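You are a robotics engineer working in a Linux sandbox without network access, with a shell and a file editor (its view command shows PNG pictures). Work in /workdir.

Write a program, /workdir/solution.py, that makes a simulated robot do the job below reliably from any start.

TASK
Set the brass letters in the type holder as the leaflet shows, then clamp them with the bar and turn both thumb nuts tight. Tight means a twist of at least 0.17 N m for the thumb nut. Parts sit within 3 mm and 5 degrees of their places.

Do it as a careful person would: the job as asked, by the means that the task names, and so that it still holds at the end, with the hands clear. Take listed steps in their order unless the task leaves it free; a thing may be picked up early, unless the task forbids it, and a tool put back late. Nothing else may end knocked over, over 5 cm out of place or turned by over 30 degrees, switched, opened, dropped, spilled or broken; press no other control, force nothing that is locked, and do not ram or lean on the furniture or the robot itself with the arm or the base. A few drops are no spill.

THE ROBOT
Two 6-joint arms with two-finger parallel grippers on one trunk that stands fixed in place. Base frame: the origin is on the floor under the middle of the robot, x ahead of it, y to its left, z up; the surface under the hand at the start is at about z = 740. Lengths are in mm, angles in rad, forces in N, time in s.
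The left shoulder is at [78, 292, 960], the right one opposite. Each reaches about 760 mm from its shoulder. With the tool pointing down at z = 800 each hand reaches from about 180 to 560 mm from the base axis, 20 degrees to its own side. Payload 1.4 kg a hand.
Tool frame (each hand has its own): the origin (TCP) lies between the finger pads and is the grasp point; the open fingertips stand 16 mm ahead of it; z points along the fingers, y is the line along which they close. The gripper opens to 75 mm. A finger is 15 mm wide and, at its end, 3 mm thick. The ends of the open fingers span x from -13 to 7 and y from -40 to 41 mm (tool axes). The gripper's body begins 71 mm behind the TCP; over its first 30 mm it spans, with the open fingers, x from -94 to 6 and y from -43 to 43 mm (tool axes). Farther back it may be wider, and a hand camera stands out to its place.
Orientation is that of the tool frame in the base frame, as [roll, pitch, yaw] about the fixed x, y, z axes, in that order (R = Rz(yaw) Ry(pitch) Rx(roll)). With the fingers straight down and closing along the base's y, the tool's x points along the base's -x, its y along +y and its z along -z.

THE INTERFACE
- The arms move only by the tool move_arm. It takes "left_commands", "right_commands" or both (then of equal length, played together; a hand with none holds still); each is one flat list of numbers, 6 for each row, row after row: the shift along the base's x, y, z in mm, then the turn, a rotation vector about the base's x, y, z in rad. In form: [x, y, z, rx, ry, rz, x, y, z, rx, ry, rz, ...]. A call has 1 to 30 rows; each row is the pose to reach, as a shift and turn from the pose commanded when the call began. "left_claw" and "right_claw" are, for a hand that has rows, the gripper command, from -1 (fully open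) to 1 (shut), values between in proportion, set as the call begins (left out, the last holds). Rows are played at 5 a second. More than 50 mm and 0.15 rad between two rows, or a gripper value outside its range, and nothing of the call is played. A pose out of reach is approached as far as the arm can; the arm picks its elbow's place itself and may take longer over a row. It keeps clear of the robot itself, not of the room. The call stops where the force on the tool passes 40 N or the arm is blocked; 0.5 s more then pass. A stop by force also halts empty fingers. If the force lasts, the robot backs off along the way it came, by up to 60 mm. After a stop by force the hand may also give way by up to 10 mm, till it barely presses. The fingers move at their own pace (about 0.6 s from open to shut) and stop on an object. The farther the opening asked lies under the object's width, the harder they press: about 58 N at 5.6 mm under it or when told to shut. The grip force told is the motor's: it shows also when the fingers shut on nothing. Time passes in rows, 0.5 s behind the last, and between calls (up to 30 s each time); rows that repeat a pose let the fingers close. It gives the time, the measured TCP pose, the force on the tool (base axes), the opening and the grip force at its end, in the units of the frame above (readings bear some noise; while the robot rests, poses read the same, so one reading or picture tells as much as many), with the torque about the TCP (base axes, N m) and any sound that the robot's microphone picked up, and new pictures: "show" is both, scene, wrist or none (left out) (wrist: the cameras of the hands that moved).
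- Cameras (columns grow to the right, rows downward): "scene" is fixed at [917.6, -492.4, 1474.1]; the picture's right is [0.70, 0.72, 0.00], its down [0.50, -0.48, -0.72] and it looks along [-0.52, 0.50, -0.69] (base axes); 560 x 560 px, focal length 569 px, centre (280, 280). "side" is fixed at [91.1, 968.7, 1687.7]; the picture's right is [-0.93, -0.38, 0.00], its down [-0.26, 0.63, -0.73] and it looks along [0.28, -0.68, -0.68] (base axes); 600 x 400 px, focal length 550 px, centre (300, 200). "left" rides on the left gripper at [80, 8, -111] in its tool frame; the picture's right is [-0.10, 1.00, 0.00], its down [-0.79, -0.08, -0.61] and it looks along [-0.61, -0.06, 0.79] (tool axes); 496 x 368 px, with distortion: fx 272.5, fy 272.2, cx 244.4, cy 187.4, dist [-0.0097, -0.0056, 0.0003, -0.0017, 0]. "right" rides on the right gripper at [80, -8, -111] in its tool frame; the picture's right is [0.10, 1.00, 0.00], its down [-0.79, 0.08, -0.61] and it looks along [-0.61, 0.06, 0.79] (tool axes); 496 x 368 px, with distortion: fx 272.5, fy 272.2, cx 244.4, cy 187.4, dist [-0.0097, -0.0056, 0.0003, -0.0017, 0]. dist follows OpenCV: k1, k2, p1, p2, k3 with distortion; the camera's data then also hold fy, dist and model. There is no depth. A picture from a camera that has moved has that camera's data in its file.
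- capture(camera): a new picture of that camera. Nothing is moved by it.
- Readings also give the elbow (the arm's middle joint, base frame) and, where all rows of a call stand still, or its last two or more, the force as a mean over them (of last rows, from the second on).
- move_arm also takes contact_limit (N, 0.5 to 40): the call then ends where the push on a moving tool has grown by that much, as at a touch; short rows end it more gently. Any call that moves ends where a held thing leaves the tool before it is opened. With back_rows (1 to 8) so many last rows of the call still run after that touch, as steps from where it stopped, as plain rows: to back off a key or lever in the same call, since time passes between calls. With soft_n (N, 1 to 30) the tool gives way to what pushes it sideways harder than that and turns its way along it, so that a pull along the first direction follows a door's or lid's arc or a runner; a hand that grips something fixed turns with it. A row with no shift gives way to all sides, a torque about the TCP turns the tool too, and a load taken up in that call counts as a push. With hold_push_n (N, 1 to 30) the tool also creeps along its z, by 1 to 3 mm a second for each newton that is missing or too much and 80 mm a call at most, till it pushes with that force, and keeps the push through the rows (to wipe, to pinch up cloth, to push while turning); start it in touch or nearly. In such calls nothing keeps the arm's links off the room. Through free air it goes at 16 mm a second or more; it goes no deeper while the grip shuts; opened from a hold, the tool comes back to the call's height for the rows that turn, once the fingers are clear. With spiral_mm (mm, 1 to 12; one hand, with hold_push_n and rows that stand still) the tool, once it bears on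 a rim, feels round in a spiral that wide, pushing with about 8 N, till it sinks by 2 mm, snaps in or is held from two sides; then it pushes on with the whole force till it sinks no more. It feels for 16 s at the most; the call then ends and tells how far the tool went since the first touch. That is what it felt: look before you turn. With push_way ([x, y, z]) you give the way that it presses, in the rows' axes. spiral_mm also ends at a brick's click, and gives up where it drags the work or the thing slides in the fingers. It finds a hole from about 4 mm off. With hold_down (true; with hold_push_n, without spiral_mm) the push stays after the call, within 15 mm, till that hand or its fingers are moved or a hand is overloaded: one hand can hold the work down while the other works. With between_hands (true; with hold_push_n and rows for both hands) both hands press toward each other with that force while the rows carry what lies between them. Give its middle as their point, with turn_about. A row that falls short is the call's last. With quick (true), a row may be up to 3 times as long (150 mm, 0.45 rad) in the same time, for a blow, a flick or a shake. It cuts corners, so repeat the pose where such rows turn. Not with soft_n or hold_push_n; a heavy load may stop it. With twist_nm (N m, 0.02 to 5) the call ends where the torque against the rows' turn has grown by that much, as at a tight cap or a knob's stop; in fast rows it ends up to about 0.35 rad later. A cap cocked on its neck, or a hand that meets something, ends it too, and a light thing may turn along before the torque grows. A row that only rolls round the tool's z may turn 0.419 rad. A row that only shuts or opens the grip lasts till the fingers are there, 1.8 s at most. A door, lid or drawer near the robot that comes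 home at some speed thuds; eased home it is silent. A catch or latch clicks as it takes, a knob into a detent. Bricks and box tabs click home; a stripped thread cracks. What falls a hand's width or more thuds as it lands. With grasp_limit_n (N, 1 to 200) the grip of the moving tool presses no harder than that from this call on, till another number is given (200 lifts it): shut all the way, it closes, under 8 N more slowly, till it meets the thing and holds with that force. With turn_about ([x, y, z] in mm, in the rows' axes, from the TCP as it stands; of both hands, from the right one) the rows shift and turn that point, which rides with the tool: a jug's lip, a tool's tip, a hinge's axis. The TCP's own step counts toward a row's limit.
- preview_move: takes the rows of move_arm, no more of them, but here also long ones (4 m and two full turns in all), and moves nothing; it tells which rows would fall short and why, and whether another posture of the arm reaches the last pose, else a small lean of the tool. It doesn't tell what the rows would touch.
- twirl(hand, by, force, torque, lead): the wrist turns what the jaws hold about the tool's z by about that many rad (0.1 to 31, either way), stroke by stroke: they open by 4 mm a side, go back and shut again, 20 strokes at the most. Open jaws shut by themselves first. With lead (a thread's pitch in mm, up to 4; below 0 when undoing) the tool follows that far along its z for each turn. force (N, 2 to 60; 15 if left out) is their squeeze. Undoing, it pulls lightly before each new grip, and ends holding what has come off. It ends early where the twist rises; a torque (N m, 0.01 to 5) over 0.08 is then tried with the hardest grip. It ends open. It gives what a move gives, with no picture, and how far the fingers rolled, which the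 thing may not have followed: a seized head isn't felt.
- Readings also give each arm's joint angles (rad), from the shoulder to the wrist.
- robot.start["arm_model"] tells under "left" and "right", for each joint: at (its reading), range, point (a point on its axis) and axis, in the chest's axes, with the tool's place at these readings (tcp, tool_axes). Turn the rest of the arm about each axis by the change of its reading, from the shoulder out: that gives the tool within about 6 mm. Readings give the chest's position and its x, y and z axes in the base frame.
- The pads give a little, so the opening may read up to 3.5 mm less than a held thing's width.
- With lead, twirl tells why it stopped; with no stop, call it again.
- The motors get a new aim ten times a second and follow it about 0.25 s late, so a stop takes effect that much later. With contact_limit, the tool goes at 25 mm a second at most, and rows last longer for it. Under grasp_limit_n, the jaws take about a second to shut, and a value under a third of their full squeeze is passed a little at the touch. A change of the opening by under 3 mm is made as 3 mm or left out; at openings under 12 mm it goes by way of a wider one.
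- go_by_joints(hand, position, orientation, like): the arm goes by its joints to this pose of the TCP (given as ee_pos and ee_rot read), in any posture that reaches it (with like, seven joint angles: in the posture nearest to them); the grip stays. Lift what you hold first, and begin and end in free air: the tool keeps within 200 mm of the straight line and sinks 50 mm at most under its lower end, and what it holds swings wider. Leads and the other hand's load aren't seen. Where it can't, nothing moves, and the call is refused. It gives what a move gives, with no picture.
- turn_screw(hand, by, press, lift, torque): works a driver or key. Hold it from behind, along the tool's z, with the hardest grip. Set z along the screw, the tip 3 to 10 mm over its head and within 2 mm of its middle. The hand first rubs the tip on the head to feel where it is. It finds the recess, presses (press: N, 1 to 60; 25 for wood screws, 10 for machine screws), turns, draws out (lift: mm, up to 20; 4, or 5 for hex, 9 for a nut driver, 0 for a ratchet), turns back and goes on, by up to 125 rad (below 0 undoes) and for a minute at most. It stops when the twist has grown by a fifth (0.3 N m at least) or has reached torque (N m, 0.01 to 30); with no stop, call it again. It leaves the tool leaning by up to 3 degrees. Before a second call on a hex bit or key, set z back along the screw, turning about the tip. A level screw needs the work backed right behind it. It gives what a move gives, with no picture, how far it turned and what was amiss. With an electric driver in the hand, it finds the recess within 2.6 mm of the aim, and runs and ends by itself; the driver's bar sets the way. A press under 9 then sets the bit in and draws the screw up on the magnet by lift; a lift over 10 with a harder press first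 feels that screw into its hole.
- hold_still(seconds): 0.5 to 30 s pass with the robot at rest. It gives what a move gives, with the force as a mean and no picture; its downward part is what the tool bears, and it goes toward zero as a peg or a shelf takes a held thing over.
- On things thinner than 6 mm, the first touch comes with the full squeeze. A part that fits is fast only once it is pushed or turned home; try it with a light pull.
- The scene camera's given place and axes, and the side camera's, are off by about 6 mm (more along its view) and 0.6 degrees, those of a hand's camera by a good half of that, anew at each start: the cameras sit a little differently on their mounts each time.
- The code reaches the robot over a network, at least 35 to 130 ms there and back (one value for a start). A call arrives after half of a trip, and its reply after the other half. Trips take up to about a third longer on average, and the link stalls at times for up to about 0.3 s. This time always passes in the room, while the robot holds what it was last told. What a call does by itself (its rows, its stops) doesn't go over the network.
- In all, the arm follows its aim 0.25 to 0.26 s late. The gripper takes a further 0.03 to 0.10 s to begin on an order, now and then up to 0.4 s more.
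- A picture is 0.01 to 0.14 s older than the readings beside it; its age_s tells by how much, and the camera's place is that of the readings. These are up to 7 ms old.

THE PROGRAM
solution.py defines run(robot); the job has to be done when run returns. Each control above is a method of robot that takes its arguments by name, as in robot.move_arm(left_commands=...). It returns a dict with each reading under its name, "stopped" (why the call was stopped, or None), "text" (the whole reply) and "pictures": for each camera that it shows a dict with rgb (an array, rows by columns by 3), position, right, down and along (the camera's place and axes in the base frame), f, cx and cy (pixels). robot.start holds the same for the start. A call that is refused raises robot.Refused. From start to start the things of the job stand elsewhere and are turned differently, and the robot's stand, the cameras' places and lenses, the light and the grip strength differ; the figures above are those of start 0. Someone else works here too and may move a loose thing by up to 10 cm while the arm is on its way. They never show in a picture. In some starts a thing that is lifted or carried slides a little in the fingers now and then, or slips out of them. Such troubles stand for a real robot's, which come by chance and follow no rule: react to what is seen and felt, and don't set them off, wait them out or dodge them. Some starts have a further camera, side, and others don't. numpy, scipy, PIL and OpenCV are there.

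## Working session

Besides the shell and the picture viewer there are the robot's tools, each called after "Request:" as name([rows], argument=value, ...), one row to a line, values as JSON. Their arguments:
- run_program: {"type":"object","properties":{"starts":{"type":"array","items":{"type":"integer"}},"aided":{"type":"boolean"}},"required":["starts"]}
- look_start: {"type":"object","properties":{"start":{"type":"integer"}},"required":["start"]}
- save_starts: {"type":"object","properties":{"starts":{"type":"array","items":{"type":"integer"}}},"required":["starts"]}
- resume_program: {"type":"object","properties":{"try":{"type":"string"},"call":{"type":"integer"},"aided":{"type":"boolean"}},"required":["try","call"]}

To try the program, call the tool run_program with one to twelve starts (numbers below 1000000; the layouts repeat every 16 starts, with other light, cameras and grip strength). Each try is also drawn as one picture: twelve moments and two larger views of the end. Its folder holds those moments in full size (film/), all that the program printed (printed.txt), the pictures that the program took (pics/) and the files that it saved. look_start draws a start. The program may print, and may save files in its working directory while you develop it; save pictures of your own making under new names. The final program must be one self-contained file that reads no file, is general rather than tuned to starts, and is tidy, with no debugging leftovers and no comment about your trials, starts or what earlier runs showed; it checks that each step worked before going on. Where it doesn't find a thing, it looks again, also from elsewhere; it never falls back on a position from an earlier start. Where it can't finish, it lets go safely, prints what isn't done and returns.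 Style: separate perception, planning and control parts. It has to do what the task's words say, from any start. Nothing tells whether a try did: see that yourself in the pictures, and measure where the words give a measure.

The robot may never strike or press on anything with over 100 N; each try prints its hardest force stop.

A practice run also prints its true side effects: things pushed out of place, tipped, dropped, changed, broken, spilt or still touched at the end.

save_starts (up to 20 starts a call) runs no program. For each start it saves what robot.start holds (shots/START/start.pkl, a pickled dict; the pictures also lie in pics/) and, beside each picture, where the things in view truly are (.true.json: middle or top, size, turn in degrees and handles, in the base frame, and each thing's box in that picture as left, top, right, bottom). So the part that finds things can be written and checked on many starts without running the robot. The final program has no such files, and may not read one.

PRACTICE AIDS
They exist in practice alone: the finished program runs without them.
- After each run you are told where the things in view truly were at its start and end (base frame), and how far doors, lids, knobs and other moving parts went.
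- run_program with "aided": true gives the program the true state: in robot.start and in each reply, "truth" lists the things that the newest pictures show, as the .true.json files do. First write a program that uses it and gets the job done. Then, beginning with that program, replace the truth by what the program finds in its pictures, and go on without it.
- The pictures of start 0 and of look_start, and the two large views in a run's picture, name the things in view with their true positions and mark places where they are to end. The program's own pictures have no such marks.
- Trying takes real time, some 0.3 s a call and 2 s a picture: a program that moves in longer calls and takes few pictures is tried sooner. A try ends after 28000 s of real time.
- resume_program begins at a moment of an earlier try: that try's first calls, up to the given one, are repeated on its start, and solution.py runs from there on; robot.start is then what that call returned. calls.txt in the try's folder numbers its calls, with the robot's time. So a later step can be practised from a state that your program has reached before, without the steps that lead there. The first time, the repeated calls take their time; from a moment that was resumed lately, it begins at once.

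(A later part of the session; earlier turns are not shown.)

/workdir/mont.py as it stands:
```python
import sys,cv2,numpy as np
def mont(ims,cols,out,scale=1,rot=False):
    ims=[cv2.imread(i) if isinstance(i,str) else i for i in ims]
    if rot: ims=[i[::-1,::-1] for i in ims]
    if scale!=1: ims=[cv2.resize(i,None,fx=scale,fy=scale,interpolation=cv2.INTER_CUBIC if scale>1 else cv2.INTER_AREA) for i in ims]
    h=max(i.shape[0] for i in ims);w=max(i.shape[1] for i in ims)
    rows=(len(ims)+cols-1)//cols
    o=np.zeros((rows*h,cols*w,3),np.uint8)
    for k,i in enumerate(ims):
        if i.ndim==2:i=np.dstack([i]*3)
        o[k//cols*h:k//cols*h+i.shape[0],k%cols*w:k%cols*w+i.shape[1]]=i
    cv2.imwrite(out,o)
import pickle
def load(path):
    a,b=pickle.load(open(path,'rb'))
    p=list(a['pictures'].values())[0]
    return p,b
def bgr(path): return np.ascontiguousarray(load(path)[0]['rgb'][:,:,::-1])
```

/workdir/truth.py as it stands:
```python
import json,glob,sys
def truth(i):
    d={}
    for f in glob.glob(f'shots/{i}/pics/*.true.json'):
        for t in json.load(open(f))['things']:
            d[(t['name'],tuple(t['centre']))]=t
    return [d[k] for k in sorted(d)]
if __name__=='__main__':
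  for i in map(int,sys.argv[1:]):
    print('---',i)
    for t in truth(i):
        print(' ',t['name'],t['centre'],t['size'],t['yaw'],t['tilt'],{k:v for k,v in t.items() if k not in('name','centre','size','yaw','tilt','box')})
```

View /tmp/a.png

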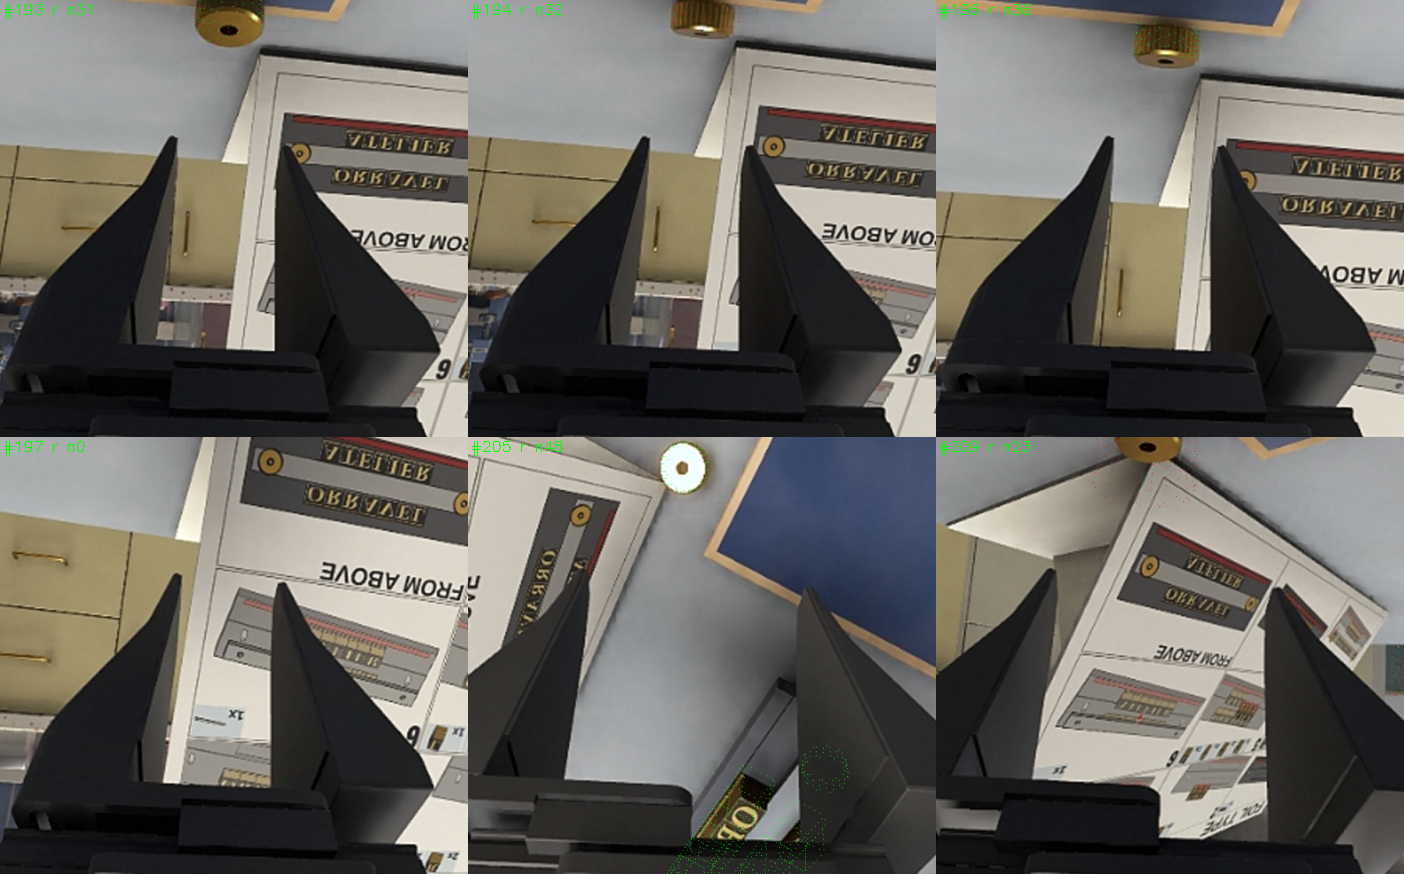

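```bash
cd /workdir && cat src/60_grasp.py
```

```text
# ======================================================================================
# Planning: grasps, and putting a part down on the way to take it anew
# ======================================================================================

LIFT = 46.0  # parts are approached and left straight upward, by this much
TIPPED = 15 * DEG  # a block let go at this tilt falls flat
SLOT_TILT = 10  # degrees: a block enters its slot with one edge of its foot first
MARGINS = ((2.5, 12.0), (0.0, 8.0))  # clearance, and opening beyond the part's width: as a rule, and at a pinch


def pad_points(step, low):
    """Points on the inner face of a finger."""
    points = grid(np.arange(6, -25, -step), [0], np.arange(15, low, -step))
    return points[points[:, 0] > np.interp(points[:, 2], *FLARE)]


def pinches(height, rise, pitches):
    """Tool poses that take a flat thing at the origin from above, the fingers ending at a rise; and their costs."""
    tools = pointing_down(0 * Z, 0.0, np.multiply(pitches, DEG))
    pad = carry(tools, pad_points(1.0, 0))
    lowest = pad[..., 2].min(1) - 1
    bearing = pad[..., 2] - lowest[:, None] < height - rise
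    middle = (pad[..., 0] * bearing).sum(1) / bearing.sum(1)
    return shifted(tools, np.c_[-middle, 0 * middle, rise - lowest]), (35 / bearing.sum(1)) ** 2


NUT_PINCHES = pinches(NUT_HEIGHT, 2.7, range(-90, 91, 10))
BAR_PINCHES = pinches(BAR_HEIGHT, 1.2, range(-55, 56, 5))


@lru_cache(maxsize=None)
def grasps_of(kind):
    """Ways to hold a part: tool poses in its frame, the widths between the pads, and their costs."""
    if kind not in WIDTHS:
        (ways, effort), yaws = (BAR_PINCHES, (-90, 90)) if kind == "bar" else (NUT_PINCHES, range(0, 360, 15))
        tools = (spin(Z, np.multiply(yaws, DEG))[:, None] @ ways).reshape(-1, 4, 4)
        return tools, np.full(len(tools), 2 * SHAPES[kind].corners[:, 0].max()), np.tile(effort, len(yaws))
    frames = [(pose(19 * Z, np.pi / 2 * Z), BODY_DEPTH), (pose(18 * Z), WIDTHS[kind]),
              (pose(TYPE_HEIGHT / 2 * Z, np.pi / 2 * X), TYPE_HEIGHT)]
    flip, pitch, aside, deeper = grid((0, np.pi), range(-180, 180, 10), (-5, 0, 5), (-4, 0)).T
    ways = pointing_down(0 * Z, flip, pitch * DEG) @ pose(np.c_[aside, 0 * aside, deeper - TIP])
    tools = np.concatenate([frame @ ways for frame, _ in frames])
    widths = np.repeat([width for _, width in frames], len(ways))
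    pad = carry(tools, pad_points(2.0, -12))
    area = 4 * np.any([((pad > low) & (pad < high)).all(-1) for low, high in SHAPES[kind].boxes], 0).sum(1)
    on_foot = ((pad[..., 2] < FOOT_HEIGHT + 3) & (abs(pad[..., 1]) < WIDTHS[kind] / 2 + 3)).any(1)
    keep = (area > 60) & ~(on_foot & (abs(tools[:, 0, 1]) > 0.5))
    return tools[keep], widths[keep], (45 / area[keep]) ** 2 + 0.15 * abs(tools[keep, 2, 1])


def strain(calibration, side, tools):
    """How awkward tool poses are for an arm; infinite where it cannot take them."""
    q = calibration.joints(side, tools)
    slack = calibration.chains[side].slack(q)
    stretch = np.nan_to_num(q[..., 2]) - 0.24
    cost = 0.4 * np.exp(-np.maximum(slack, 0) / 0.12) + 0.6 * np.exp(-np.maximum(stretch - 0.2, 0) / 0.2)
    return np.where((slack > 0.07) & (stretch > 0.24), cost, np.inf)


def standoff(tools):
    """Where a hand comes from and goes back to: straight up, but along its fingers close to the robot's plate."""
    back = tools[..., :3, 2] / tools[..., 2:3, 2]
    return shifted(tools, LIFT * np.where(tools[..., :1, 3] < 220, back, Z))


def grasp_costs(world, thing, places, least, play, ways=None, rise=1.0):
    """The cost of each grasp with each arm, for a part at each of these poses and up to this share of the standoff."""
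    grasps, widths = (ways or grasps_of(thing.kind))[:2]
    space, walls = world.space([thing]), Space(robot_solids(world.chains))
    tools = np.asarray(places)[:, None] @ grasps
    costs = np.full((len(tools), len(SIDES), len(grasps)), np.inf)
    at, which = np.nonzero(tools[..., 2, 2] < -np.cos(57 * DEG))
    tools = np.array([tools[at, which], (1 - rise) * tools[at, which] + rise * standoff(tools[at, which])])
    strains = np.array([strain(world.calibration, side, tools).max(0) for side in SIDES]).T
    for width in set(widths):
        some = (widths[which] == width) & np.isfinite(strains).any(1)
        if some.any():
            low, high = tools[:, some]
            room = np.minimum(space.room(low, width + play), walls.room(high, width + play))
            cost = 0.5 * np.exp(-np.maximum(room, 0) / 3) + 0.25 * np.arccos(np.minimum(-low[:, 2, 2], 1)) ** 2
            costs[at[some], :, which[some]] = strains[some] + np.where(room > least, cost, np.inf)[:, None]
    return costs


def free_spots(world, thing):
    """Points on the table or a tray with room round them, near each arm and between both."""
    spots = grid(np.arange(255, 480, 20), np.arange(-420, 421, 20), [TABLE])
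    spots = spots[carry(inv(world.bench), spots)[:, 0] > -195]
    room = np.full(len(spots), 90.0)
    for index, half in enumerate((HOLDER_HALF, TRAY_HALF, TRAY_HALF)):
        depth = depth_in(spots, box(world.calibration.fixture(index), (*np.negative(half), -200), (*half, 200)))
        room = np.minimum(room, abs(depth) + 20 if index else depth)
        spots[depth < 0, 2] = FELT
    for solid in world.space([thing]).solids:
        if TABLE + 12 < corners(solid)[:, 2].max() < CRUISE:
            room = np.minimum(room, depth_in(spots + 8 * Z, solid))
    for point in world.missed:
        room = np.minimum(room, norm((spots - point)[:, :2]) - 10)
    chosen = []
    for anchor in ((300, 0), (340, 0), (350, 200), (350, -200)):
        apart = np.min([norm(spots - spot) for spot in chosen + [0 * Z]], 0)
        merit = np.where((room > 45) & (apart > 50), room - 0.3 * norm(spots[:, :2] - anchor), -np.inf)
        if np.isfinite(merit.max()):
            chosen.append(spots[np.argmax(merit)])
    return chosen


def releases(thing):
    """The tilts at which a part can be let go on its way; one that is turned over may fall the last bit."""
    rest = int(np.argmax(RESTS[:, 2, :3] @ thing.pose[2, :3]))
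    if thing.kind == "nut" and not thing.upright:
        return spin(unit(np.cross(thing.pose[2, :3], Z)), np.array([0, 40, 140, 180]) * DEG)
    if rest == 0:
        return RESTS[:1]
    if rest == 5:
        return pose(turn=[(np.pi / 2 + TIPPED) * X, (LEAN + TIPPED) * Y, np.pi * X, TIPPED * X, TIPPED * Y, 0 * X])
    return np.array([RESTS[rest], spin(unit(gap(RESTS[rest], RESTS[0])[3:]), TIPPED), RESTS[0]])


def stopovers(world, thing, rests):
    """Poses of a part with these tilts on the free spots."""
    turns = (spin(Z, np.arange(0, 360, 20 if thing.kind in WIDTHS else 30) * DEG)[:, None] @ rests).reshape(-1, 4, 4)
    return np.reshape([resting(thing.kind, turns, spot, spot[2]) for spot in free_spots(world, thing)], (-1, 4, 4))


@dataclass
class Move:
    """One pick and place, and the cost of the whole way of which it is the first step."""

    thing: Thing
    side: str
    grasp: np.ndarray
    width: float
    play: float
    target: np.ndarray
    last: bool
    cost: float


def plan_move(world, thing, goals, goal_costs):
    """The first move of the cheapest way to bring a part to one of its goal poses; None if there is none."""
    grasps, widths, effort = grasps_of(thing.kind)
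    for penalty, (least, play) in enumerate(MARGINS):
        taking = grasp_costs(world, thing, [thing.pose], least, play)[0] + 1 + effort + penalty
        for side, grasp in thing.barred:
            taking[SIDES.index(side), norm(gap(grasps, grasp)[:, 3:]) < 5 * DEG] = np.inf
        places, ending = goals, goal_costs
        if np.isfinite(taking.min()) and (taking + ending).min() > 2.6 + penalty and thing.kind != "bar":
            stops = stopovers(world, thing, releases(thing))
            costs = grasp_costs(world, thing, stops, least + 1, play)
            places = np.concatenate([goals, stops])
            for _ in range(3):
                onward = (costs + 1 + effort + ending.min(0)).min((1, 2))
                ending = np.concatenate([goal_costs, costs + onward[:, None, None]])
        total = taking + ending
        place, arm, k = np.unravel_index(np.argmin(total), total.shape)
        if np.isfinite(total.min()):
            return Move(thing, SIDES[arm], grasps[k], widths[k], play, places[place], place < len(goals), total.min())
    return None


def plan_aside(world, side, thing, hold, width):
    """For each free spot a pose in which a held part can be let go there, the best first; at a pinch a little higher."""
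    hanging = pointing_down(0 * Z) @ shifted(hold, -hold[:3, 3])
    tilts = np.array([*(RESTS if thing.kind in WIDTHS else releases(thing)), hanging])
    stops = np.concatenate([shifted(stopovers(world, thing, tilts), drop * Z) for drop in (0, 3, 7)])
    costs = grasp_costs(world, thing, stops, 0.5, 8.0, (inv(hold)[None], np.array([width])))[:, SIDES.index(side), 0]
    costs += 1 - stops[:, 2, 2] + norm(stops[:, :3, 3] - thing.middle) / 1000 + np.repeat([0, 1, 2], len(stops) // 3)
    chosen = []
    for k in np.argsort(costs):
        if np.isfinite(costs[k]) and all(norm((stops[k] - other)[:2, 3]) > 35 for other in chosen):
            chosen.append(stops[k])
    return chosen


def plan_away(world, thing):
    """The next move toward standing a part upright on a free spot, where it is easy to see and to take."""
    goals = stopovers(world, thing, RESTS[:1] if thing.kind in WIDTHS else releases(thing))
    return plan_move(world, thing, goals, grasp_costs(world, thing, goals, 2.0, 9.0))


def plan_search(world, centre):
    """Points from above which the whole table is seen, the nearest to a centre first."""
    spots = carry(world.bench, grid(np.arange(-170, 200, 120), np.arange(-480, 481, 160), [20]))
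    spots = spots[world.on_table(spots) & (spots[:, 0] > 200)]
    return [centre * (1, 1, 0) + (TABLE + 20) * Z, *spots[np.argsort(norm(spots - centre))]]


def slot_places(word, side, half):
    """The letters of a word, each with its pose in the holder when its row is closed up."""
    ends = np.cumsum([WIDTHS[letter] for letter in word]) - half
    x = side * (SLOT_INNER + SLOT_OUTER) / 2
    return [(letter, pose((x, end - WIDTHS[letter] / 2, FLOOR))) for letter, end in zip(word, ends)]


def in_slot(world, goal, x, y, z, tilt=0.0, away=0.0):
    """A block's pose near its goal: shifted, its top leaning toward the robot and away from its neighbour."""
    axes = world.holder[:3, :3]
    return nudge(goal, np.r_[axes @ (x, y, z), axes @ (-away * DEG, -tilt * DEG, 0)])


def letter_costs(world, thing, goals, least):
    """The cost of each grasp for setting a block, held by its front and back with the fingers off its neighbours."""
    costs = np.maximum(grasp_costs(world, thing, goals, least, 0.0, rise=0.3),
                       grasp_costs(world, thing, in_slot(world, goals, 0, 3, RAIL - FLOOR, SLOT_TILT), least - 0.7, 0.0))
    return np.where(abs(grasps_of(thing.kind)[0][:, 0, 1]) < 0.5, np.inf, costs)


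def plan_letter(world, thing, place):
    """The next move toward setting a block in its slot; at a pinch a finger may graze its neighbour."""
    if thing.leans:  # its tilt is known too poorly for the slot
        move = plan_away(world, thing)
        return move and replace(move, last=False, cost=move.cost + 2)
    goals = world.holder @ place @ spin(Z, np.array([0, np.pi][:1 + (thing.kind in REVERSIBLE)]))
    moves = (plan_move(world, thing, goals, letter_costs(world, thing, goals, least)) for least in (1.2, -0.5))
    return next(filter(None, moves), None)


# ======================================================================================
# Planning: the bar and the nuts
# ======================================================================================

BAR_DROP = 2.5  # the fingers do not fit between the rows, so the bar is let go this far over the studs


def plan_bar(world, bar):
    """The move that brings the bar, held at its middle, over the studs."""
    goals = world.holder @ pose((STUD_TOP + BAR_DROP) * Z) @ spin(Z, np.array([0, np.pi]))
    return plan_move(world, bar, goals, grasp_costs(world, bar, goals, 0.5, 8.0))


def plan_bar_end(world, bar, end):
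    """A move that takes the bar beyond the rows, by the hole over one stud, and brings it down."""
    ways, widths, effort = grasps_of("bar")
    hole, goal = STUDS[end], world.holder @ pose(BAR_SEAT * Z)
    spots = np.outer([0.86, 0.9, 0.95, 1.0], hole) + 0.8 * Z
    grasps = (pose(spots)[:, None] @ ways).reshape(-1, 4, 4)
    effort = (effort + norm(spots - hole)[:, None] / 200).ravel()
    costs = grasp_costs(world, bar, [bar.pose, goal], 0.3, 8.0, (grasps, np.resize(widths, len(grasps)))).max(0) + effort
    for side, grasp in bar.barred:
        costs[SIDES.index(side), norm(gap(grasps, grasp)[:, 3:]) < 3 * DEG] += 1
    arm, k = np.unravel_index(np.argmin(costs), costs.shape)
    return Move(bar, SIDES[arm], grasps[k], widths[0], 8.0, goal, True, costs[arm, k]) if np.isfinite(costs.min()) else None


class Groping:
    """Keeps count of where a hole has been felt for, as shifts from where the stud's tip is thought to be."""

    SPOTS = grid(np.arange(-6, 6.1, 0.5), np.arange(-6, 6.1, 0.5), [0])
    SINK = 2.3  # a touch that ends this far under the highest one has found the hole

    def __init__(self):
        self.touches = []  # where each began and ended
        self.strays = []  # by how much each landing missed its aim

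    @property
    def top(self):
        return max(end[2] for _, end in self.touches)

    def _covered(self, start, ends):
        """How surely the hole would have sunk on at each spot, in going from a start to each of some ends."""
        spots, ways = self.SPOTS - start * (1, 1, 0), (ends - start)[..., None, :] * (1, 1, 0)
        share = np.clip((spots * ways).sum(-1) / (norm(ways) ** 2 + 1e-6), 0, 1)
        return 0.85 * np.exp(-norm(spots - share[..., None] * ways) ** 2)

    def _chances(self):
        near = lambda point: np.exp(-norm(self.SPOTS - point * (1, 1, 0)) / 1.3)
        return near(0 * Z) * np.prod([near(end) if end[2] < self.top - self.SINK else 1 - self._covered(start, end)
                                      for start, end in self.touches], 0)

    def landing(self):
        """Where to aim next from above. The first landing is beside the hole, and tells the height of the tip."""
        if not self.strays:
            return 4.0 * X
        return self.SPOTS[np.argmax(self._chances())] - np.sum(self.strays, 0) / (len(self.strays) + 0.3) + self.top * Z

    def sweep(self, start):
        """Where to slide next."""
        gain = self._covered(start, self.SPOTS) @ self._chances() / (norm(self.SPOTS - start * (1, 1, 0)) + 8)
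        return self.SPOTS[np.argmax(gain)] + self.top * Z

    def sank(self, start, end):
        """Take note of a touch that went from a start to an end. Tells whether the hole has sunk on."""
        self.touches.append((start, end))
        return end[2] < self.top - self.SINK


@dataclass
class Stroke:
    """A clockwise turn of a nut on its stud: the hold, the yaw at which it begins, and its angle."""

    side: str
    stud: np.ndarray
    pinch: np.ndarray
    yaw: float
    angle: float
    cost: float

    @property
    def steps(self):
        return np.linspace(0, self.angle, int(self.angle / 0.135) + 2)[1:]

    def tool(self, height, turned=0.0):
        """The tool's pose with the nut's underside at this height over the holder's base."""
        return shifted(self.stud, np.multiply.outer(height, Z)) @ spin(Z, self.yaw - np.asarray(turned)) @ self.pinch


def plan_strokes(world, end, without):
    """For each arm, and each way to pinch a nut, the longest stroke on a stud."""
    stud, step = world.holder @ pose(STUDS[end]), 10 * DEG
    ways, effort = NUT_PINCHES
    heights = pose(np.outer([CLAMPED + 1, STUD_TOP], Z))
    tools = stud @ heights[:, None, None] @ spin(Z, -step * np.arange(36)) @ ways[:, None]
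    upright = ways[:, 2, 2] < -np.cos(45 * DEG)
    free = np.zeros(tools.shape[1:3], bool)
    free[upright] = world.space(without).room(tools[:, upright], 2 * NUT_RADIUS + 10).min(0) > 1.5
    strokes = []
    for side in SIDES:
        costs = np.where(free, strain(world.calibration, side, tools).max(0), np.inf)
        starts = strain(world.calibration, side, standoff(tools[1]))
        worst = np.maximum.accumulate([np.roll(costs, -k, 1) for k in range(19)])[3:]
        worst = np.maximum(worst, starts) + 9 / np.arange(3, 19)[:, None, None]
        best = [np.unravel_index(np.argmin(worst[:, way]), worst[:, way].shape) for way in range(len(ways))]
        strokes.append([Stroke(side, stud, ways[way], -step * first, step * (steps + 3),
                               worst[steps, way, first] + effort[way] + 1 + ways[way, 2, 2])
                        for way, (steps, first) in enumerate(best)])
    return strokes


def plan_nut(world, nut, end):
    """The next move toward having a nut in the fingers at the start of a stroke, and that stroke."""
    strokes, grasps = plan_strokes(world, end, [nut]), grasps_of("nut")[0]
    costs = np.array([np.resize([stroke.cost for stroke in row], len(grasps)) for row in strokes])
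    move = plan_move(world, nut, strokes[0][0].stud[None], (costs - min(costs.min(), 9))[None])
    if not move:
        return None, None
    row = strokes[SIDES.index(move.side)]
    return move, row[np.argmin(norm(gap(grasps, move.grasp))) % len(row)]
```

```bash
cd /workdir && cat src/85_work.py src/90_job.py
```

```text
# ======================================================================================
# Control: handling the parts
# ======================================================================================


class Worker(Scout):
    """Takes parts up and sets them down. A held part is not among the world's things."""

    BAR_GRIP, NUT_GRIP = 30.0, 20.0
    TIGHT = 0.26  # N m beyond the arm's own friction; 0.17 is asked for

    def take_hold(self, move, force=200.0):
        hand, thing, kind = self.hands[move.side], move.thing, move.thing.kind
        planned = thing.pose
        thing.barred.append((move.side, move.grasp))
        self.travel_to(hand, standoff(planned @ move.grasp), move.width + move.play)
        view = self.look(hand, thing.read)
        change = gap(thing.pose, planned)
        if thing not in self.world.things or thing.kind != kind or norm(change[:3]) > 9 or norm(change[3:]) > 12 * DEG:
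            thing.barred.pop()
            raise Interrupted(f"the {kind} is not as it was")
        place = self.world.pinpoint(view, thing)
        goal = place @ move.grasp
        if self.world.space([thing]).room(thing.pose @ move.grasp, move.width + move.play) < -1.5:
            raise Interrupted(f"something is in the way at the {kind}")
        above = nudge(goal, 0.55 * gap(standoff(goal), goal))
        if not thing.read and self.world.on_holder(thing):  # it may lie down in a slot, so the fingers go to the rails
            goal = shifted(goal, -np.clip(carry(goal, hand.balls()[:, :3])[:, 2].min() - TABLE - RAIL, 0, 10) * Z)
        if not hand.reaches(hand.line([above, goal])):
            raise Interrupted(f"the {move.side} arm cannot get at the {kind}")
        hand.arrive(above, 3.0)
        hand.go(goal, 7.0)
        hand.close_in(goal)
        offset = gap(inv(hand.tool) @ place, inv(move.grasp)) * (1, 0, 1, 0, 1, 0)
        hand.grip(0, force)
        if not (-3.5 < hand.opening - move.width < 1.5 if thing.read else hand.opening > 6):
            thing.query()
            raise Interrupted(f"the {move.side} hand did not get hold of the {kind}")
        hand.held, hand.width = thing, hand.opening + 0.8
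        hand.hold = hand.taken = nudge(inv(move.grasp), offset)
        self.world.things.remove(thing)
        return hand

    def pick(self, move):
        hand = self.take_hold(move)
        move.thing.barred = []
        self.world.doubt |= self.world.on_holder(move.thing)
        if self.world.stud_under(move.thing) is not None and hand.is_caught():
            self.let_go(hand)
            raise Interrupted(f"the {move.thing.kind} is fast on a stud")
        hand.retreat()

    def let_go(self, hand, bearing=True):
        thing = hand.held
        thing.pose, hand.held = hand.tool @ hand.hold, None
        thing.grain, thing.views, thing.looks, thing.handled = 9.0, [], 0, True
        self.world.things.append(thing)
        if bearing:
            hand.relax()
        hand.grip(hand.width + 9)
        hand.retreat()

    def bring(self, hand, target):
        """Carry the held part over a pose, and see how it sits in the fingers."""
        self.travel_to(hand, standoff(target @ inv(hand.hold)))
        return self.look(hand)

    def put(self, hand, target):
        """Set the held part down on a level top."""
        thing = hand.held
        self.bring(hand, target)
        goal = target @ inv(hand.hold)
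        if self.world.space().room(goal, hand.width + 9) < -1.5 or self.world.crowded(target, thing.kind):
            raise Interrupted("the place to put it down is not free")
        down = shifted(goal, (-2.5 if thing.read else -6.0) * Z)
        if not hand.reaches(hand.line(shifted(down, -3 * Z))):
            raise Interrupted(f"the {hand.side} arm cannot get down there")
        hand.go(shifted(goal, 8 * Z))
        hand.go(down, 4.0, free=False)
        self.let_go(hand)
        thing.pose = self.world.settled(thing)
        self.look(hand)

    def seat(self, hand, goal, last):
        """Set the held block in its slot, one edge of its foot first, and slide it up to its neighbour.

        The last block of a row has no room to spare, so it goes down along its neighbour's side.
        """
        world, kind, depth = self.world, hand.held.kind, RAIL - FLOOR
        axes, outward = world.holder[:3, :3], np.sign(carry(inv(world.holder), goal[:3, 3])[0])
        at = lambda *offset: in_slot(world, goal, *offset) @ inv(hand.hold)
        lack = lambda: gap(hand.tool @ hand.hold, goal)[:3] @ axes
        in_line = lambda: abs(lack()[0]) < 6.5  # farther across, its foot rides on a rail
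        y, away, along = (0.0, 3, axes @ (0, -2.5, 0)) if last else (8.5, 0, 0 * Z)
        self.bring(hand, in_slot(world, goal, 2, 10, 0, SLOT_TILT, away))
        world.doubt = True
        for x, weight in ((2.5, 0.0), (1.5, 1.0), (3.5, 2.0)):
            hand.arrive(at(x, 10, depth + 8, SLOT_TILT, away), 1.5)
            self.take_aim(hand)
            if last:
                hand.go(at(x, 0, depth + 6, SLOT_TILT, away), 3.0, 1.6 * along, False)
                hand.press(at(x, 0, depth + 6, SLOT_TILT, away), along)
            hand.go(at(x, y, depth - 1.5, SLOT_TILT, away), 3.0, along - weight * Z, False)
            down = max(weight, min(0.45 * (lack()[2] - depth), 1.5)) * -Z  # an arm that stays too high is pushed
            hand.go([at(-2, y, depth - 2.5, SLOT_TILT, away), at(-1.5, y, 0.5, 2, away / 2)], 2.5,
                    along + down + axes @ (-0.5, 0, -0.5), False)
            for push in (1.5, 3.0, 4.5):
                if lack()[2] > 0.6 * depth and in_line():
                    hand.press(at(-2, y, 2, SLOT_TILT - 2, away), 0.7 * along + down + axes @ (-push, 0, -0.5), 12, 1.55)
            if lack()[2] < 0.6 * depth and in_line():
                hand.go(at(0, -1, 0), 3.0, down + axes @ (0, -3, -1.4), False)
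                hand.press(at(0, 0, 0), down + axes @ (1.5 * outward, -3, -2))
                if lack()[2] < 0.3 * depth and in_line():
                    return self.let_go(hand)
            hand.relax()
            hand.go(shifted(hand.tool, 8 * Z), 4.0, free=False)
        raise Interrupted(f"the {kind} does not go into its slot")

    def lay_bar(self, hand, goal):
        """Bring the held bar over the studs and let it go just above them."""
        self.bring(hand, goal)
        hand.arrive(shifted(goal @ inv(hand.hold), 9 * Z), 2.0)
        self.take_aim(hand)
        hand.arrive(goal @ inv(hand.hold), 1.0)
        self.let_go(hand, False)

    def feel(self, hand, at, hole, load=0 * Z):
        """Feel a hole of the held part onto a stud, by landing on its tip and sliding about. Tells whether it sank on.

        at gives the tool's pose for a shift of the hole from the tip; load is the part's weight that others bear.
        """
        tip, groping = carry(at(0 * Z) @ hand.hold, hole), Groping()
        shift = lambda: carry(hand.tool @ hand.hold, hole) - tip
        for _ in range(6):
            aim = groping.landing()
            hand.go([at(shift() * (1, 1, 0) + (aim[2] + 4) * Z), at(aim + 4 * Z)], 3.0, load, False)
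            hand.go(at(aim - Z), 2.0, load - Z, False)
            hand.press(at(aim - 4 * Z), load - 1.5 * Z, 10, 1.55)
            groping.strays.append((shift() - aim) * (1, 1, 0))
            if groping.sank(shift(), shift()):
                return True
            for _ in range(3):
                start = shift()
                aim = groping.sweep(start)
                hand.press(at(aim - 4 * Z), load - Z + 0.6 * unit((aim - start) * (1, 1, 0)), 10, 1.55)
                if groping.sank(start, shift()):
                    return True
            if hand.is_caught(load):  # it had sunk on from the first, and the thread has taken it
                return True
        return False

    def lower_bar_end(self, move, end):
        """Take one end of the bar that lies on the studs, feel its hole onto the stud and bring it down."""
        tips = carry(self.world.holder, STUDS + STUD_TOP * Z)
        far = carry(self.world.holder, STUDS[1 - end] + self.world.holes(move.thing)[1 - end, 2] * Z)
        hand, load = self.take_hold(move, self.BAR_GRIP), -WEIGHTS["bar"] / 2 * Z
        at = lambda shift: bar_between(tips[end] + shift, far) @ inv(hand.hold)
        if self.feel(hand, at, STUDS[end], load):
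            hand.go(at((BAR_SEAT - STUD_TOP) * Z), 3.0, load - 2 * Z, False)
            hand.press(at((BAR_SEAT - STUD_TOP) * Z), load - 4 * Z, 12, 1.55)
        self.let_go(hand)
        move.thing.pose = bar_between(carry(move.thing.pose, STUDS[end]), far)

    def pinch_nut(self, hand, force):
        hand.grip(0, force)
        if abs(hand.opening - 2 * NUT_RADIUS) > 3.5:
            raise Interrupted("the nut is not between the fingers")

    def turn(self, hand, stroke, height):
        """One clockwise stroke, with a grip that slips before the thread is harmed."""
        self.pinch_nut(hand, self.NUT_GRIP)
        tools = stroke.tool(height - PITCH * stroke.steps / 2 / np.pi, stroke.steps)
        hand.glide(hand.joints(tools), force=-1.5 * Z, free=False)

    def pull_tight(self, hand, stroke, height):
        """Turn the nut on in small steps with the hardest grip till it resists enough. Gives the torque that it took.

        The first steps are made with open fingers, and tell how much of the reading is the arm's own.
        """
        def step(turned):
            hand.glide(hand.joints(stroke.tool(height, np.array([turned]))), free=False)
            return hand.twist()

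        turned, torque, most = 10 * DEG, 0.0, 0.0
        idle = np.mean([step(share * turned) for share in (0.4, 0.7, 1.0)])
        self.pinch_nut(hand, 200.0)
        while most < self.TIGHT and turned < stroke.angle:
            turned += (5.0 if torque < 0.1 else 2.5) * DEG
            torque = step(turned) - idle
            most = max(most, torque)
        return most

    def start_nut(self, hand, stroke, grasp):
        """Feel the held nut onto its stud and give it the first turn."""
        goal = stroke.tool(STUD_TOP) @ inv(grasp)
        at = lambda shift: shifted(goal, shift) @ inv(hand.hold)
        self.bring(hand, goal)
        for _ in range(2):
            hand.arrive(at(7 * Z), 2.0)
            if not self.take_aim(hand).held and hand.opening < NUT_RADIUS:
                raise Interrupted("the nut is no longer between the fingers")
            if self.feel(hand, at, 0 * Z):
                break
        else:
            raise Interrupted("the nut does not go onto its stud")
        felt = hand.tool @ hand.hold  # the touch tells better than the pictures how deep it sits in the fingers
        hand.hold = hand.taken = inv(hand.tool) @ shifted(felt, (TABLE + THREAD_TOP - felt[2, 3]) * Z)
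        hand.press(at((THREAD_TOP - STUD_TOP) * Z), -2 * Z, 8)
        self.turn(hand, replace(stroke, pinch=stroke.pinch @ inv(grasp) @ inv(hand.hold)), THREAD_TOP)
        self.let_go(hand)

    def run_down(self, stroke, end):
        """Turn the nut on a stud by a few strokes, and tight if it gets home. Gives its height and the torque it took."""
        hand, wide = self.hands[stroke.side], 2 * NUT_RADIUS + 11
        self.travel_to(hand, standoff(stroke.tool(THREAD_TOP)), wide)
        height = self.world.nut_height(self.look(hand, False), end)
        if height is None:
            return None, 0.0
        height, lead, torque = np.clip(height, CLAMPED, STUD_TOP), PITCH * stroke.angle / 2 / np.pi, 0.0
        needed, most = int((height - CLAMPED + 0.6) / lead), int(7 * np.pi / stroke.angle)
        hand.arrive(stroke.tool(height + 16), 2.0)
        hand.go(stroke.tool(height), 5.0)
        for count in range(min(needed, most)):
            hand.close_in(stroke.tool(height))
            self.turn(hand, stroke, height)
            height = max(height - lead, CLAMPED)
            hand.relax()
            hand.grip(wide)
            if count + 1 < most or needed <= most:  # the way back is higher, lest a finger catch on the bar
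                hand.go(stroke.tool(height + NUT_HEIGHT, stroke.angle), 5.0)
                hand.glide(hand.joints(stroke.tool(height + NUT_HEIGHT, stroke.angle - stroke.steps)))
                hand.arrive(stroke.tool(height + NUT_HEIGHT), 4.0)
                hand.go(stroke.tool(height), 4.0)
        if needed <= most:
            hand.close_in(stroke.tool(height))
            torque = self.pull_tight(hand, stroke, height)
            hand.relax()
            hand.grip(wide)
        hand.retreat()
        return self.world.nut_height(self.look(hand, False), end), torque

    def recover(self):
        """After a mishap: get clear of things, put down what is still held, and see where it went."""
        for hand in [self.hands[side] for side in self.out]:
            if hand.held:
                hand.grip(0, rows=4)
                if hand.opening < max(hand.width - 9, 6):
                    self.world.note_loss(carry(hand.tool, hand.hold[:3, 3]))
                    hand.held = None
            if hand.held:
                hand.held.pose = hand.tool @ hand.hold
                on_studs = hand.held.kind == "bar" and abs(self.world.holes(hand.held) - STUDS).max(1).min() < STUD_TOP + 2
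                if on_studs or self.world.stud_under(hand.held) is not None and hand.is_caught():
                    self.let_go(hand)
            if not hand.held:
                hand.grip(min(max(hand.opening, hand.width) + 9, OPEN))
            if self.setbacks > 1:
                self.break_free(hand)
            if self.world.space().clearance(hand.tool, hand.balls()) < 14 and hand.tool[2, 3] < CRUISE + 40:
                hand.retreat()
            hand.forget_aim()
            hand.find_aim()
            self.look(hand, self.surveyed)
            if hand.held:
                targets = plan_aside(self.world, hand.side, hand.held, hand.hold, hand.width)
                if not targets:
                    raise Interrupted(f"there is no place to put the {hand.held.kind} down")
                self.put(hand, targets[self.mishaps % len(targets)])


# ======================================================================================
# The job
# ======================================================================================


class Job(Worker):
    """Decides from the state of the table what to do next, till all is done."""

    PATIENCE = 40  # after so many steps without progress the table is gone over anew, three times at most

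    def __init__(self, robot):
        super().__init__(robot)
        self.places = [slot_places(*row) for row in ROWS]
        self.rows = [[] for _ in ROWS]  # the blocks that stand in their places
        self.nuts = [None, None]  # the nuts on the studs
        self.untightened = [0, 1, 0]  # the first nut is tried again once the second has drawn the bar down
        self.proofed = False
        self.spots, self.searched = [], 0

    def loose(self, kind):
        return [thing for thing in self.world.things if thing.kind == kind and thing.read and not thing.done]

    def make(self, move):
        self.pick(move)
        self.put(self.hands[move.side], move.target)

    def clear(self, thing):
        """Take one step toward having a part read and standing free."""
        if not thing.read and thing.looks < 3:
            return self.inspect(thing)
        move = plan_away(self.world, thing)
        if move:
            return self.make(move)
        self.make_room(thing)

    def make_room(self, thing):
        """Move away a neighbour that keeps the fingers from a part. If that is no help, take the part anyhow."""
        thing.barred = []
        others = [other for other in self.world.things if other is not thing and not other.done
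                  and other.kind not in ("bar", *SPARES) and norm(other.middle - thing.middle) < 70]
        for other in sorted(others, key=lambda other: norm(other.middle - thing.middle)):
            if not other.read and other.looks < 3:
                return self.inspect(other)
            move = plan_away(self.world, other)
            if move:
                return self.make(move)
        if thing.looks < 2 or thing.kind in ("bar", "lump"):
            return self.inspect(thing)
        ground = max(self.world.grounds(thing.middle + 15 * way)[-1] for way in (X, -X, Y, -Y))
        thing.kind, thing.pose = "lump", resting("lump", RESTS[0], thing.middle, ground)
        thing.read, thing.looks = False, 3
        thing.distrust()
        self.clear(thing)

    def search(self):
        """Look at the next stretch of the table, beginning where a part last went missing."""
        if self.searched and not self.spots:  # what is missing may have been taken for another letter
            for thing in self.world.things:
                thing.looks = 0
                thing.distrust()
        if self.world.lost is not None or not self.spots:
            centre = self.world.holder[:3, 3] if self.world.lost is None else self.world.lost
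            self.spots, self.searched, self.world.lost = plan_search(self.world, centre), 0, None
        self.searched += 1
        self.peek(self.spots.pop(0), 280)

    def seek(self):
        """Take one step toward finding a part that is needed and not known."""
        for nut in list(filter(self.world.surplus, self.loose("nut"))):
            nut.read = False
        things = sorted(self.world.things, key=lambda thing: thing.looks)
        unread = [thing for thing in things if not thing.read]
        blocks = sorted((thing for thing in things if thing.kind in WIDTHS and thing.read and not thing.done),
                        key=lambda block: (not self.world.surplus(block), block.lead))
        unsure = [block for block in blocks if (block.lead < 9 or self.world.surplus(block)) and block.looks < 2]
        lying = [block for block in blocks if not block.upright and block.kind not in SPARES]
        if unread and unread[0].looks < 3:
            self.inspect(unread[0])
        elif len(things) < len(KIT) and (self.world.lost is not None or self.searched < 6):
            self.search()
        elif unread:
            self.clear(unread[self.mishaps % len(unread)])
        elif unsure:
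            self.inspect(unsure[0])
        elif lying and (len(things) >= len(KIT) or self.world.surplus(lying[0])):
            self.clear(lying[0])  # a face is read best from above
        else:
            self.search()

    def set_letter(self, row, places):
        letter, place = places[len(row)]
        blocks = self.loose(letter)
        strays = [thing for thing in self.world.things if not thing.done and self.world.on_holder(thing)]
        moves = [plan_letter(self.world, block, place) for block in blocks if not strays or strays == [block]]
        move = min(filter(None, moves), key=lambda move: move.cost, default=None)
        if move and move.thing.lead < 3.5 and move.thing.looks < 2:
            self.inspect(move.thing)
        elif move and move.last:
            self.pick(move)
            self.seat(self.hands[move.side], move.target, len(row) == len(places) - 1)
            if self.confirm(self.hands[move.side], letter, move.target):
                self.world.note_set(move.thing, letter, move.target)
                row.append(move.thing)
            else:
                move.thing.query()
        elif move:
            self.make(move)
        elif strays:
            self.clear(max(strays, key=lambda thing: thing.middle[1] + 3 * thing.middle[2] - 8 * thing.looks))
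        elif blocks:
            self.clear(blocks[0])
        else:
            self.seek()

    def confirm(self, hand, letter, place):
        """Whether a letter stands at its place, as seen from where the hand is or else from above."""
        if self.world.stands(self.look(hand, False), letter, place):
            return True
        view = self.peek(carry(place, TYPE_HEIGHT * Z), 170)
        return bool(view and self.world.stands(view, letter, place))

    def proofread(self):
        """Read both rows anew. From a letter that is not as it should be, the rest of its row counts as loose."""
        view = self.peek(carry(self.world.holder, TYPE_HEIGHT * Z), 200)
        for row in self.rows:
            for count, block in enumerate(row):
                if not (view and self.world.stands(view, block.kind, block.pose)
                        or self.confirm(self.nearest_hands(block.middle)[0], block.kind, block.pose)):
                    for other in row[count:]:
                        other.done = False
                    block.query()
                    del row[count:]
                    self.peek(block.middle, 170)
                    break
        self.world.doubt = False

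    @property
    def bar(self):
        return next((thing for thing in self.world.things if thing.kind == "bar"), None)

    def seek_bar(self):
        """Look for the bar: along the holder, where it was last seen, and then all over the table."""
        world, views = self.world, []
        centre = self.calibration.fixture(2)[:3, 3] if world.lost is None else world.lost
        if any(self.view_bar(Thing("bar", world.holder @ pose((x, 0, STUD_TOP)), True)) for x in (0, 25, -25)):
            return
        for spot in plan_search(world, centre):
            views += filter(None, [self.peek(spot, 350)])
            bar = views and world.find_bar(views[-3:])
            if bar and self.view_bar(bar):
                return

    def view_bar(self, bar):
        """Look at each end of the bar from two sides, and if need be from two others.

        Tells whether both were found; only then does the bar stay among the world's things.
        """
        world = self.world
        world.things = [thing for thing in world.things if thing.kind != "bar"] + [bar]
        across, ends, holes = bar.pose[:3, 0] * np.copysign(1, bar.pose[0, 0]), carry(bar.pose, STUDS), [None, None]
        for end in sorted((0, 1), key=lambda end: self.nearest_hands(ends[end])[0].side not in self.out):
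            for distance, slants in ((170, (0, 0.65)), (200, (0.9, 0.25))):
                if holes[end] is None:
                    views = [self.peek(ends[end], distance, aslant * across - Z, observe=False) for aslant in slants]
                    holes[end] = find_bar_end(views, bar.pose, STUDS[end]) if all(views) else None
            if holes[end] is None:
                break
        if world.locate_bar(bar, holes):
            return True
        world.things.remove(bar)
        world.lost = bar.middle
        return False

    def set_bar(self):
        world, bar = self.world, self.bar
        if not bar:
            return self.seek_bar()
        if not self.view_bar(bar):
            return None
        offsets = world.holes(bar) - STUDS - BAR_SEAT * Z
        if (abs(offsets) > (8, 45, 26)).any():
            move = plan_bar(world, bar)
            if not move:
                return self.make_room(bar)
            self.pick(move)
            return self.lay_bar(self.hands[move.side], move.target)
        ends = np.flatnonzero(norm(offsets) > 4)
        moves = [(move, end) for end in ends for move in [plan_bar_end(world, bar, end)] if move]
        if moves:  # an end that has fallen short of its stud comes first
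            self.lower_bar_end(*min(moves, key=lambda entry: entry[0].cost + offsets[entry[1], 2] / 4))
        elif not len(ends):
            bar.pose, bar.done = world.holder @ pose(BAR_SEAT * Z), True

    def view_nut(self, end):
        """The height of the nut on a stud, as seen from aside; None if there is none."""
        view = self.peek(carry(self.world.holder, STUDS[end] + THREAD_TOP * Z), 170, (0.5, 0, -1))
        return view and self.world.nut_height(view, end)

    def note_nut(self, end, height):
        """Take note of what sits on a stud: a nut at this height, or nothing."""
        world = self.world
        world.things = [thing for thing in world.things if world.stud_under(thing) != end]
        self.nuts[end] = height and Thing("nut", world.holder @ pose(STUDS[end] + height * Z), True, done=True)
        world.things += filter(None, [self.nuts[end]])

    def set_nut(self, end):
        height = self.view_nut(end)
        if height:
            return self.note_nut(end, height)
        nuts = self.loose("nut")
        plans = [plan for plan in (plan_nut(self.world, nut, end) for nut in nuts if nut.upright) if plan[0]]
        move, stroke = min(plans, key=lambda plan: plan[0].cost, default=(None, None))
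        if move and move.last:
            self.pick(move)
            self.start_nut(self.hands[move.side], stroke, move.grasp)
            self.note_nut(end, THREAD_TOP)
        elif move:
            self.make(move)
        elif nuts:
            self.clear(nuts[self.mishaps % len(nuts)])
        else:
            self.seek()

    def tighten(self, end):
        nut = self.nuts[end]
        stroke = min(sum(plan_strokes(self.world, end, [nut]), []), key=lambda stroke: stroke.cost)
        height, torque = self.run_down(stroke, end)
        height = height or self.view_nut(end)
        self.note_nut(end, height)
        if not height:
            self.world.lost = nut.middle
        elif torque >= self.TIGHT and height < CLAMPED + 2.5:
            self.untightened.pop(0)

    def advance(self):
        """Do the next thing that needs doing."""
        unset = [(row, places) for row, places in zip(self.rows, self.places) if len(row) < len(places)]
        covered = self.bar and self.world.on_holder(self.bar) and not unset
        if not self.surveyed:
            self.survey()
        elif self.astray > 1:
            self.follow_holder()
        elif not covered and (self.world.doubt or not (unset or self.proofed)):
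            self.proofread()
            self.proofed = not unset
        elif unset:
            self.proofed = False
            self.set_letter(*unset[0])
        elif not (self.bar and self.bar.done):
            self.set_bar()
        elif self.nuts[self.untightened[0]]:
            self.tighten(self.untightened[0])
        else:
            self.set_nut(self.untightened[0])

    def undone(self):
        """What is still to be done, in words."""
        steps = [f"setting {word[len(row):]} of {word}" for row, (word, *_) in zip(self.rows, ROWS) if len(row) < len(word)]
        steps += [] if self.bar and self.bar.done else ["laying the bar"]
        return steps + [f"tightening the {('right', 'left')[end]} nut" for end in sorted(set(self.untightened))]

    def attempt(self, step):
        """Take a step, after clearing up from a mishap in the one before. Tells whether it went through."""
        try:
            if self.setbacks:
                self.recover()
            step()
            self.setbacks = 0
        except Exception as trouble:  # whatever it was, things are looked at anew
            print(f"Trying again: {trouble}.")
            self.setbacks, self.mishaps = self.setbacks + 1, self.mishaps + 1
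        return not self.setbacks

    def withdraw(self):
        for side in sorted(self.out):
            self.park(self.hands[side])

    def run(self):
        best, idle = 0, 0
        while self.undone() and idle < 4 * self.PATIENCE:
            stuck = self.surveyed and idle and idle % self.PATIENCE == 0
            self.attempt(self.take_stock if stuck else self.advance)
            progress = sum(thing.done for thing in self.world.things) + 3 - len(self.untightened)
            best, idle = (progress, 0) if progress > best else (best, idle + 1)
        if not any(self.attempt(self.withdraw) for _ in range(4)):
            for hand in self.hands.values():
                hand.grip(OPEN)
        print("Not done: " + "; ".join(self.undone()) + "." if self.undone() else "The type is set and clamped.")


def run(robot):
    Job(robot).run()
```

```bash
cd /workdir && cat dev/lib.py | head -80; cat e5.py; cat d7.py; cat dev/rec.py | sed -n 1,200p | grep -n "def \|LIMIT" 
```

```text
import glob,pickle,sys,time
import numpy as np
np.set_printoptions(precision=2,suppress=True,linewidth=190)
for f in sorted(glob.glob('/workdir/src/[1-8]*.py')): exec(compile(open(f).read(),f,'exec'))
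sys.path.insert(0,'/workdir')
from mont import mont
def reading(r,side): return pose(r[side+'_ee_pos'],Rotation.from_euler('xyz',r[side+'_ee_rot']).as_rotvec())
def canvas(v,S=2): return cv2.resize(np.clip(v.rgb[:,:,::-1],0,255).astype(np.uint8),None,fx=S,fy=S,interpolation=cv2.INTER_CUBIC)
def dots(im,px,S=2,col=(0,255,0)):
    for p in np.round((px+.5)*S-.5).astype(int):
        if 0<=p[0]<im.shape[1] and 0<=p[1]<im.shape[0]: im[p[1],p[0]]=col
    return im
def edgeof(im,mask,S=2,col=(255,0,255)):
    m=cv2.resize(mask.astype(np.uint8),None,fx=S,fy=S,interpolation=cv2.INTER_NEAREST);im[cv2.dilate(m,None)!=m]=col;return im
def loadrec(path):
    D=pickle.load(open(path+'/rec.pkl','rb'));return D
def mkview(r):
    return View(dict(r['pic'],rgb=cv2.imdecode(r['png'],1)),r['side'],r['opening'])
from truth import truth
GOOD=['runs/015_start0','runs/015_start15','runs/015_start5','runs/015_start2','runs/015_start11','runs/014_start13']
def dataset(path):
    """views with their located cameras, truth (my frame), world"""
    D=loadrec(path);w=World(D['start']);w.calibration.__dict__.update({k:v for k,v in D['cal'].items() if k!='chains'});cal=w.calibration
    V=[]
    # relocate with the final calibration
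    saved=cal.records;x=cal.x.copy();cov=cal.cov.copy();cal.solve=lambda:None
    for r in D['rec']:
        cal.records={s:[0]*20 for s in SIDES}
        v=mkview(r);v.support=cal.locate(v,r['q'],r['lash']);v.tag=r['tag'];v.raw=cv2.imdecode(r['png'],1);V.append(v)
    T=truth(int(path.split('start')[1])%16);H=[t for t in T if 'holder' in t['name']][0]
    M=w.holder@pose((-H['centre'][0],-H['centre'][1],-740));out=[]
    for t in T:
        if 'letter' in t['name']:
            out.append(dict(letter=t['name'].split()[1].upper(),centre=carry(M,t['centre']),tilt=t['tilt'],yaw=(t['yaw']+90)*DEG+heading(M[:3,0]),foot=t['foot_top_z'][0]))
    return w,V,out
def quickset(path):
    D=loadrec(path);S=pickle.load(open(path+'/ds.pkl','rb'));w=World(D['start']);w.calibration.__dict__.update({k:v for k,v in D['cal'].items() if k!='chains'});V=[]
    for r,(c,t,n,tag) in zip(D['rec'],S['views']):
        v=mkview(r);w.calibration.foresee(v,r['q'],r['lash']);v.camera,v.tool,v.support,v.tag=c,t,n,tag;V.append(v)
    return w,V,S['T']
def crop(v,p,draws=(),S=3,R=40):
    im=canvas(v,S)
    for px,col in draws:dots(im,px,S,col)
    c=(v.project(p)+.5)*S-.5
    return np.ascontiguousarray(cv2.getRectSubPix(im,(2*R*S,2*R*S),tuple(map(float,np.round(c)+.5)))[::-1,::-1])
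def replay(run):
    D=loadrec(run);w=World(D['start']);w.calibration.__dict__.update({k:v for k,v in D['cal'].items() if k!='chains'});return D['rec'],w
def recview(w,r,things=True):
    v=mkview(r);w.calibration.foresee(v,r['q'],r['lash']);v.camera,v.tool,v.support=r['camera'],r['tool'],r['n']
    if things:w.things=[Thing(k,p,rd,grain=g,done=dn) for k,p,rd,dn,g in r['things']]
    if r['held']:v.hidden|=v.paint(pieces_of(r['held'][0],v.tool@r['held'][1]),6)
    return v
def run(robot):
    LIMIT[0]=1650;w=restore(robot,'047_start58',686);VERBOSE[0]=True;w.world.doubt=True
    print(things());go(w)
exec(open('dev/lib.py').read())
run=sys.argv[1];R,w=replay('runs/'+run);x,y=map(int,sys.argv[2].split(','))
def name(t):return '%s%s(%d,%d,%d%s)'%(t.kind,'=' if t.done else '' if t.read else '?',*t.middle.round(),'' if t.upright else ' t%.0f'%(np.arccos(np.clip(t.pose[2,2],-1,1))/DEG))
near=lambda:' '.join(name(t) for t in w.things if norm(t.middle[:2]-(x,y))<30)
_m=World.merge
def merge(s,t):
    a=name(t);_m(s,t)
    if t not in s.things:print('     merged away',a)
World.merge=merge
_f=World.follow
def follow(s,v,t):
    r=_f(s,v,t)
    if not r:print('     not there',name(t))
    return r
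World.follow=follow
for n in map(int,sys.argv[3].split(',')):
    v=recview(w,R[n]);print('#',n,near());w.observe(v);print('   ->',near())
9:def print(*a):
15:    def __init__(s,robot,n=0):s.r=robot;s.start=robot.start;s.Refused=robot.Refused;s.n=n;s.clock=robot.start.get('clock',0)
16:    def __getattr__(s,name):
17:        def call(**k):
28:def _picture(self):
33:def _locate(self,view,*a,**k):
37:def _i(self,robot):
40:def clock():return W[0].robot.clock
42:def where(hand):
44:def _trace(cls,name):
46:    def g(self,*a,**k):
53:def _l(self,hand,*a,**k):
61:def name(t):return '%s%s(%d,%d,%d%s)'%(t.kind,'!' if t.sure else '' if t.read else '?',*t.middle.round(),'' if t.upright else ' t%.0f'%(np.arccos(np.clip(t.pose[2,2],-1,1))/DEG))
62:def things():return ' '.join(name(t) for t in W[0].world.things if not t.done)
63:def _log(cls,fn,text,goal=None):
65:    def g(self,*a,**k):
80:def _stands(self,view,kind,place):
84:def pack(w):
89:def restore(robot,path,call):
97:def _advance(self):
102:def dump(w):
106:def state(hand,ref=None,tag=''):
116:def where(hand):
119:def _after(cls,fn,text):
121:    def g(self,*a,**k):
126:def find_bar_end(v,p,h):
133:def _twist(s):TW.append(_tw(s));return TW[-1]
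136:LIMIT=[3500]
139:def _advance2(self):
140:    if clock()>LIMIT[0] or self.mishaps>24:raise Limit('dev limit')
145:def go(w):
147:    except Limit:print('DEV LIMIT')
150:def _close_in(s,goal):
155:def _grip(s,opening,*a,**k):
```

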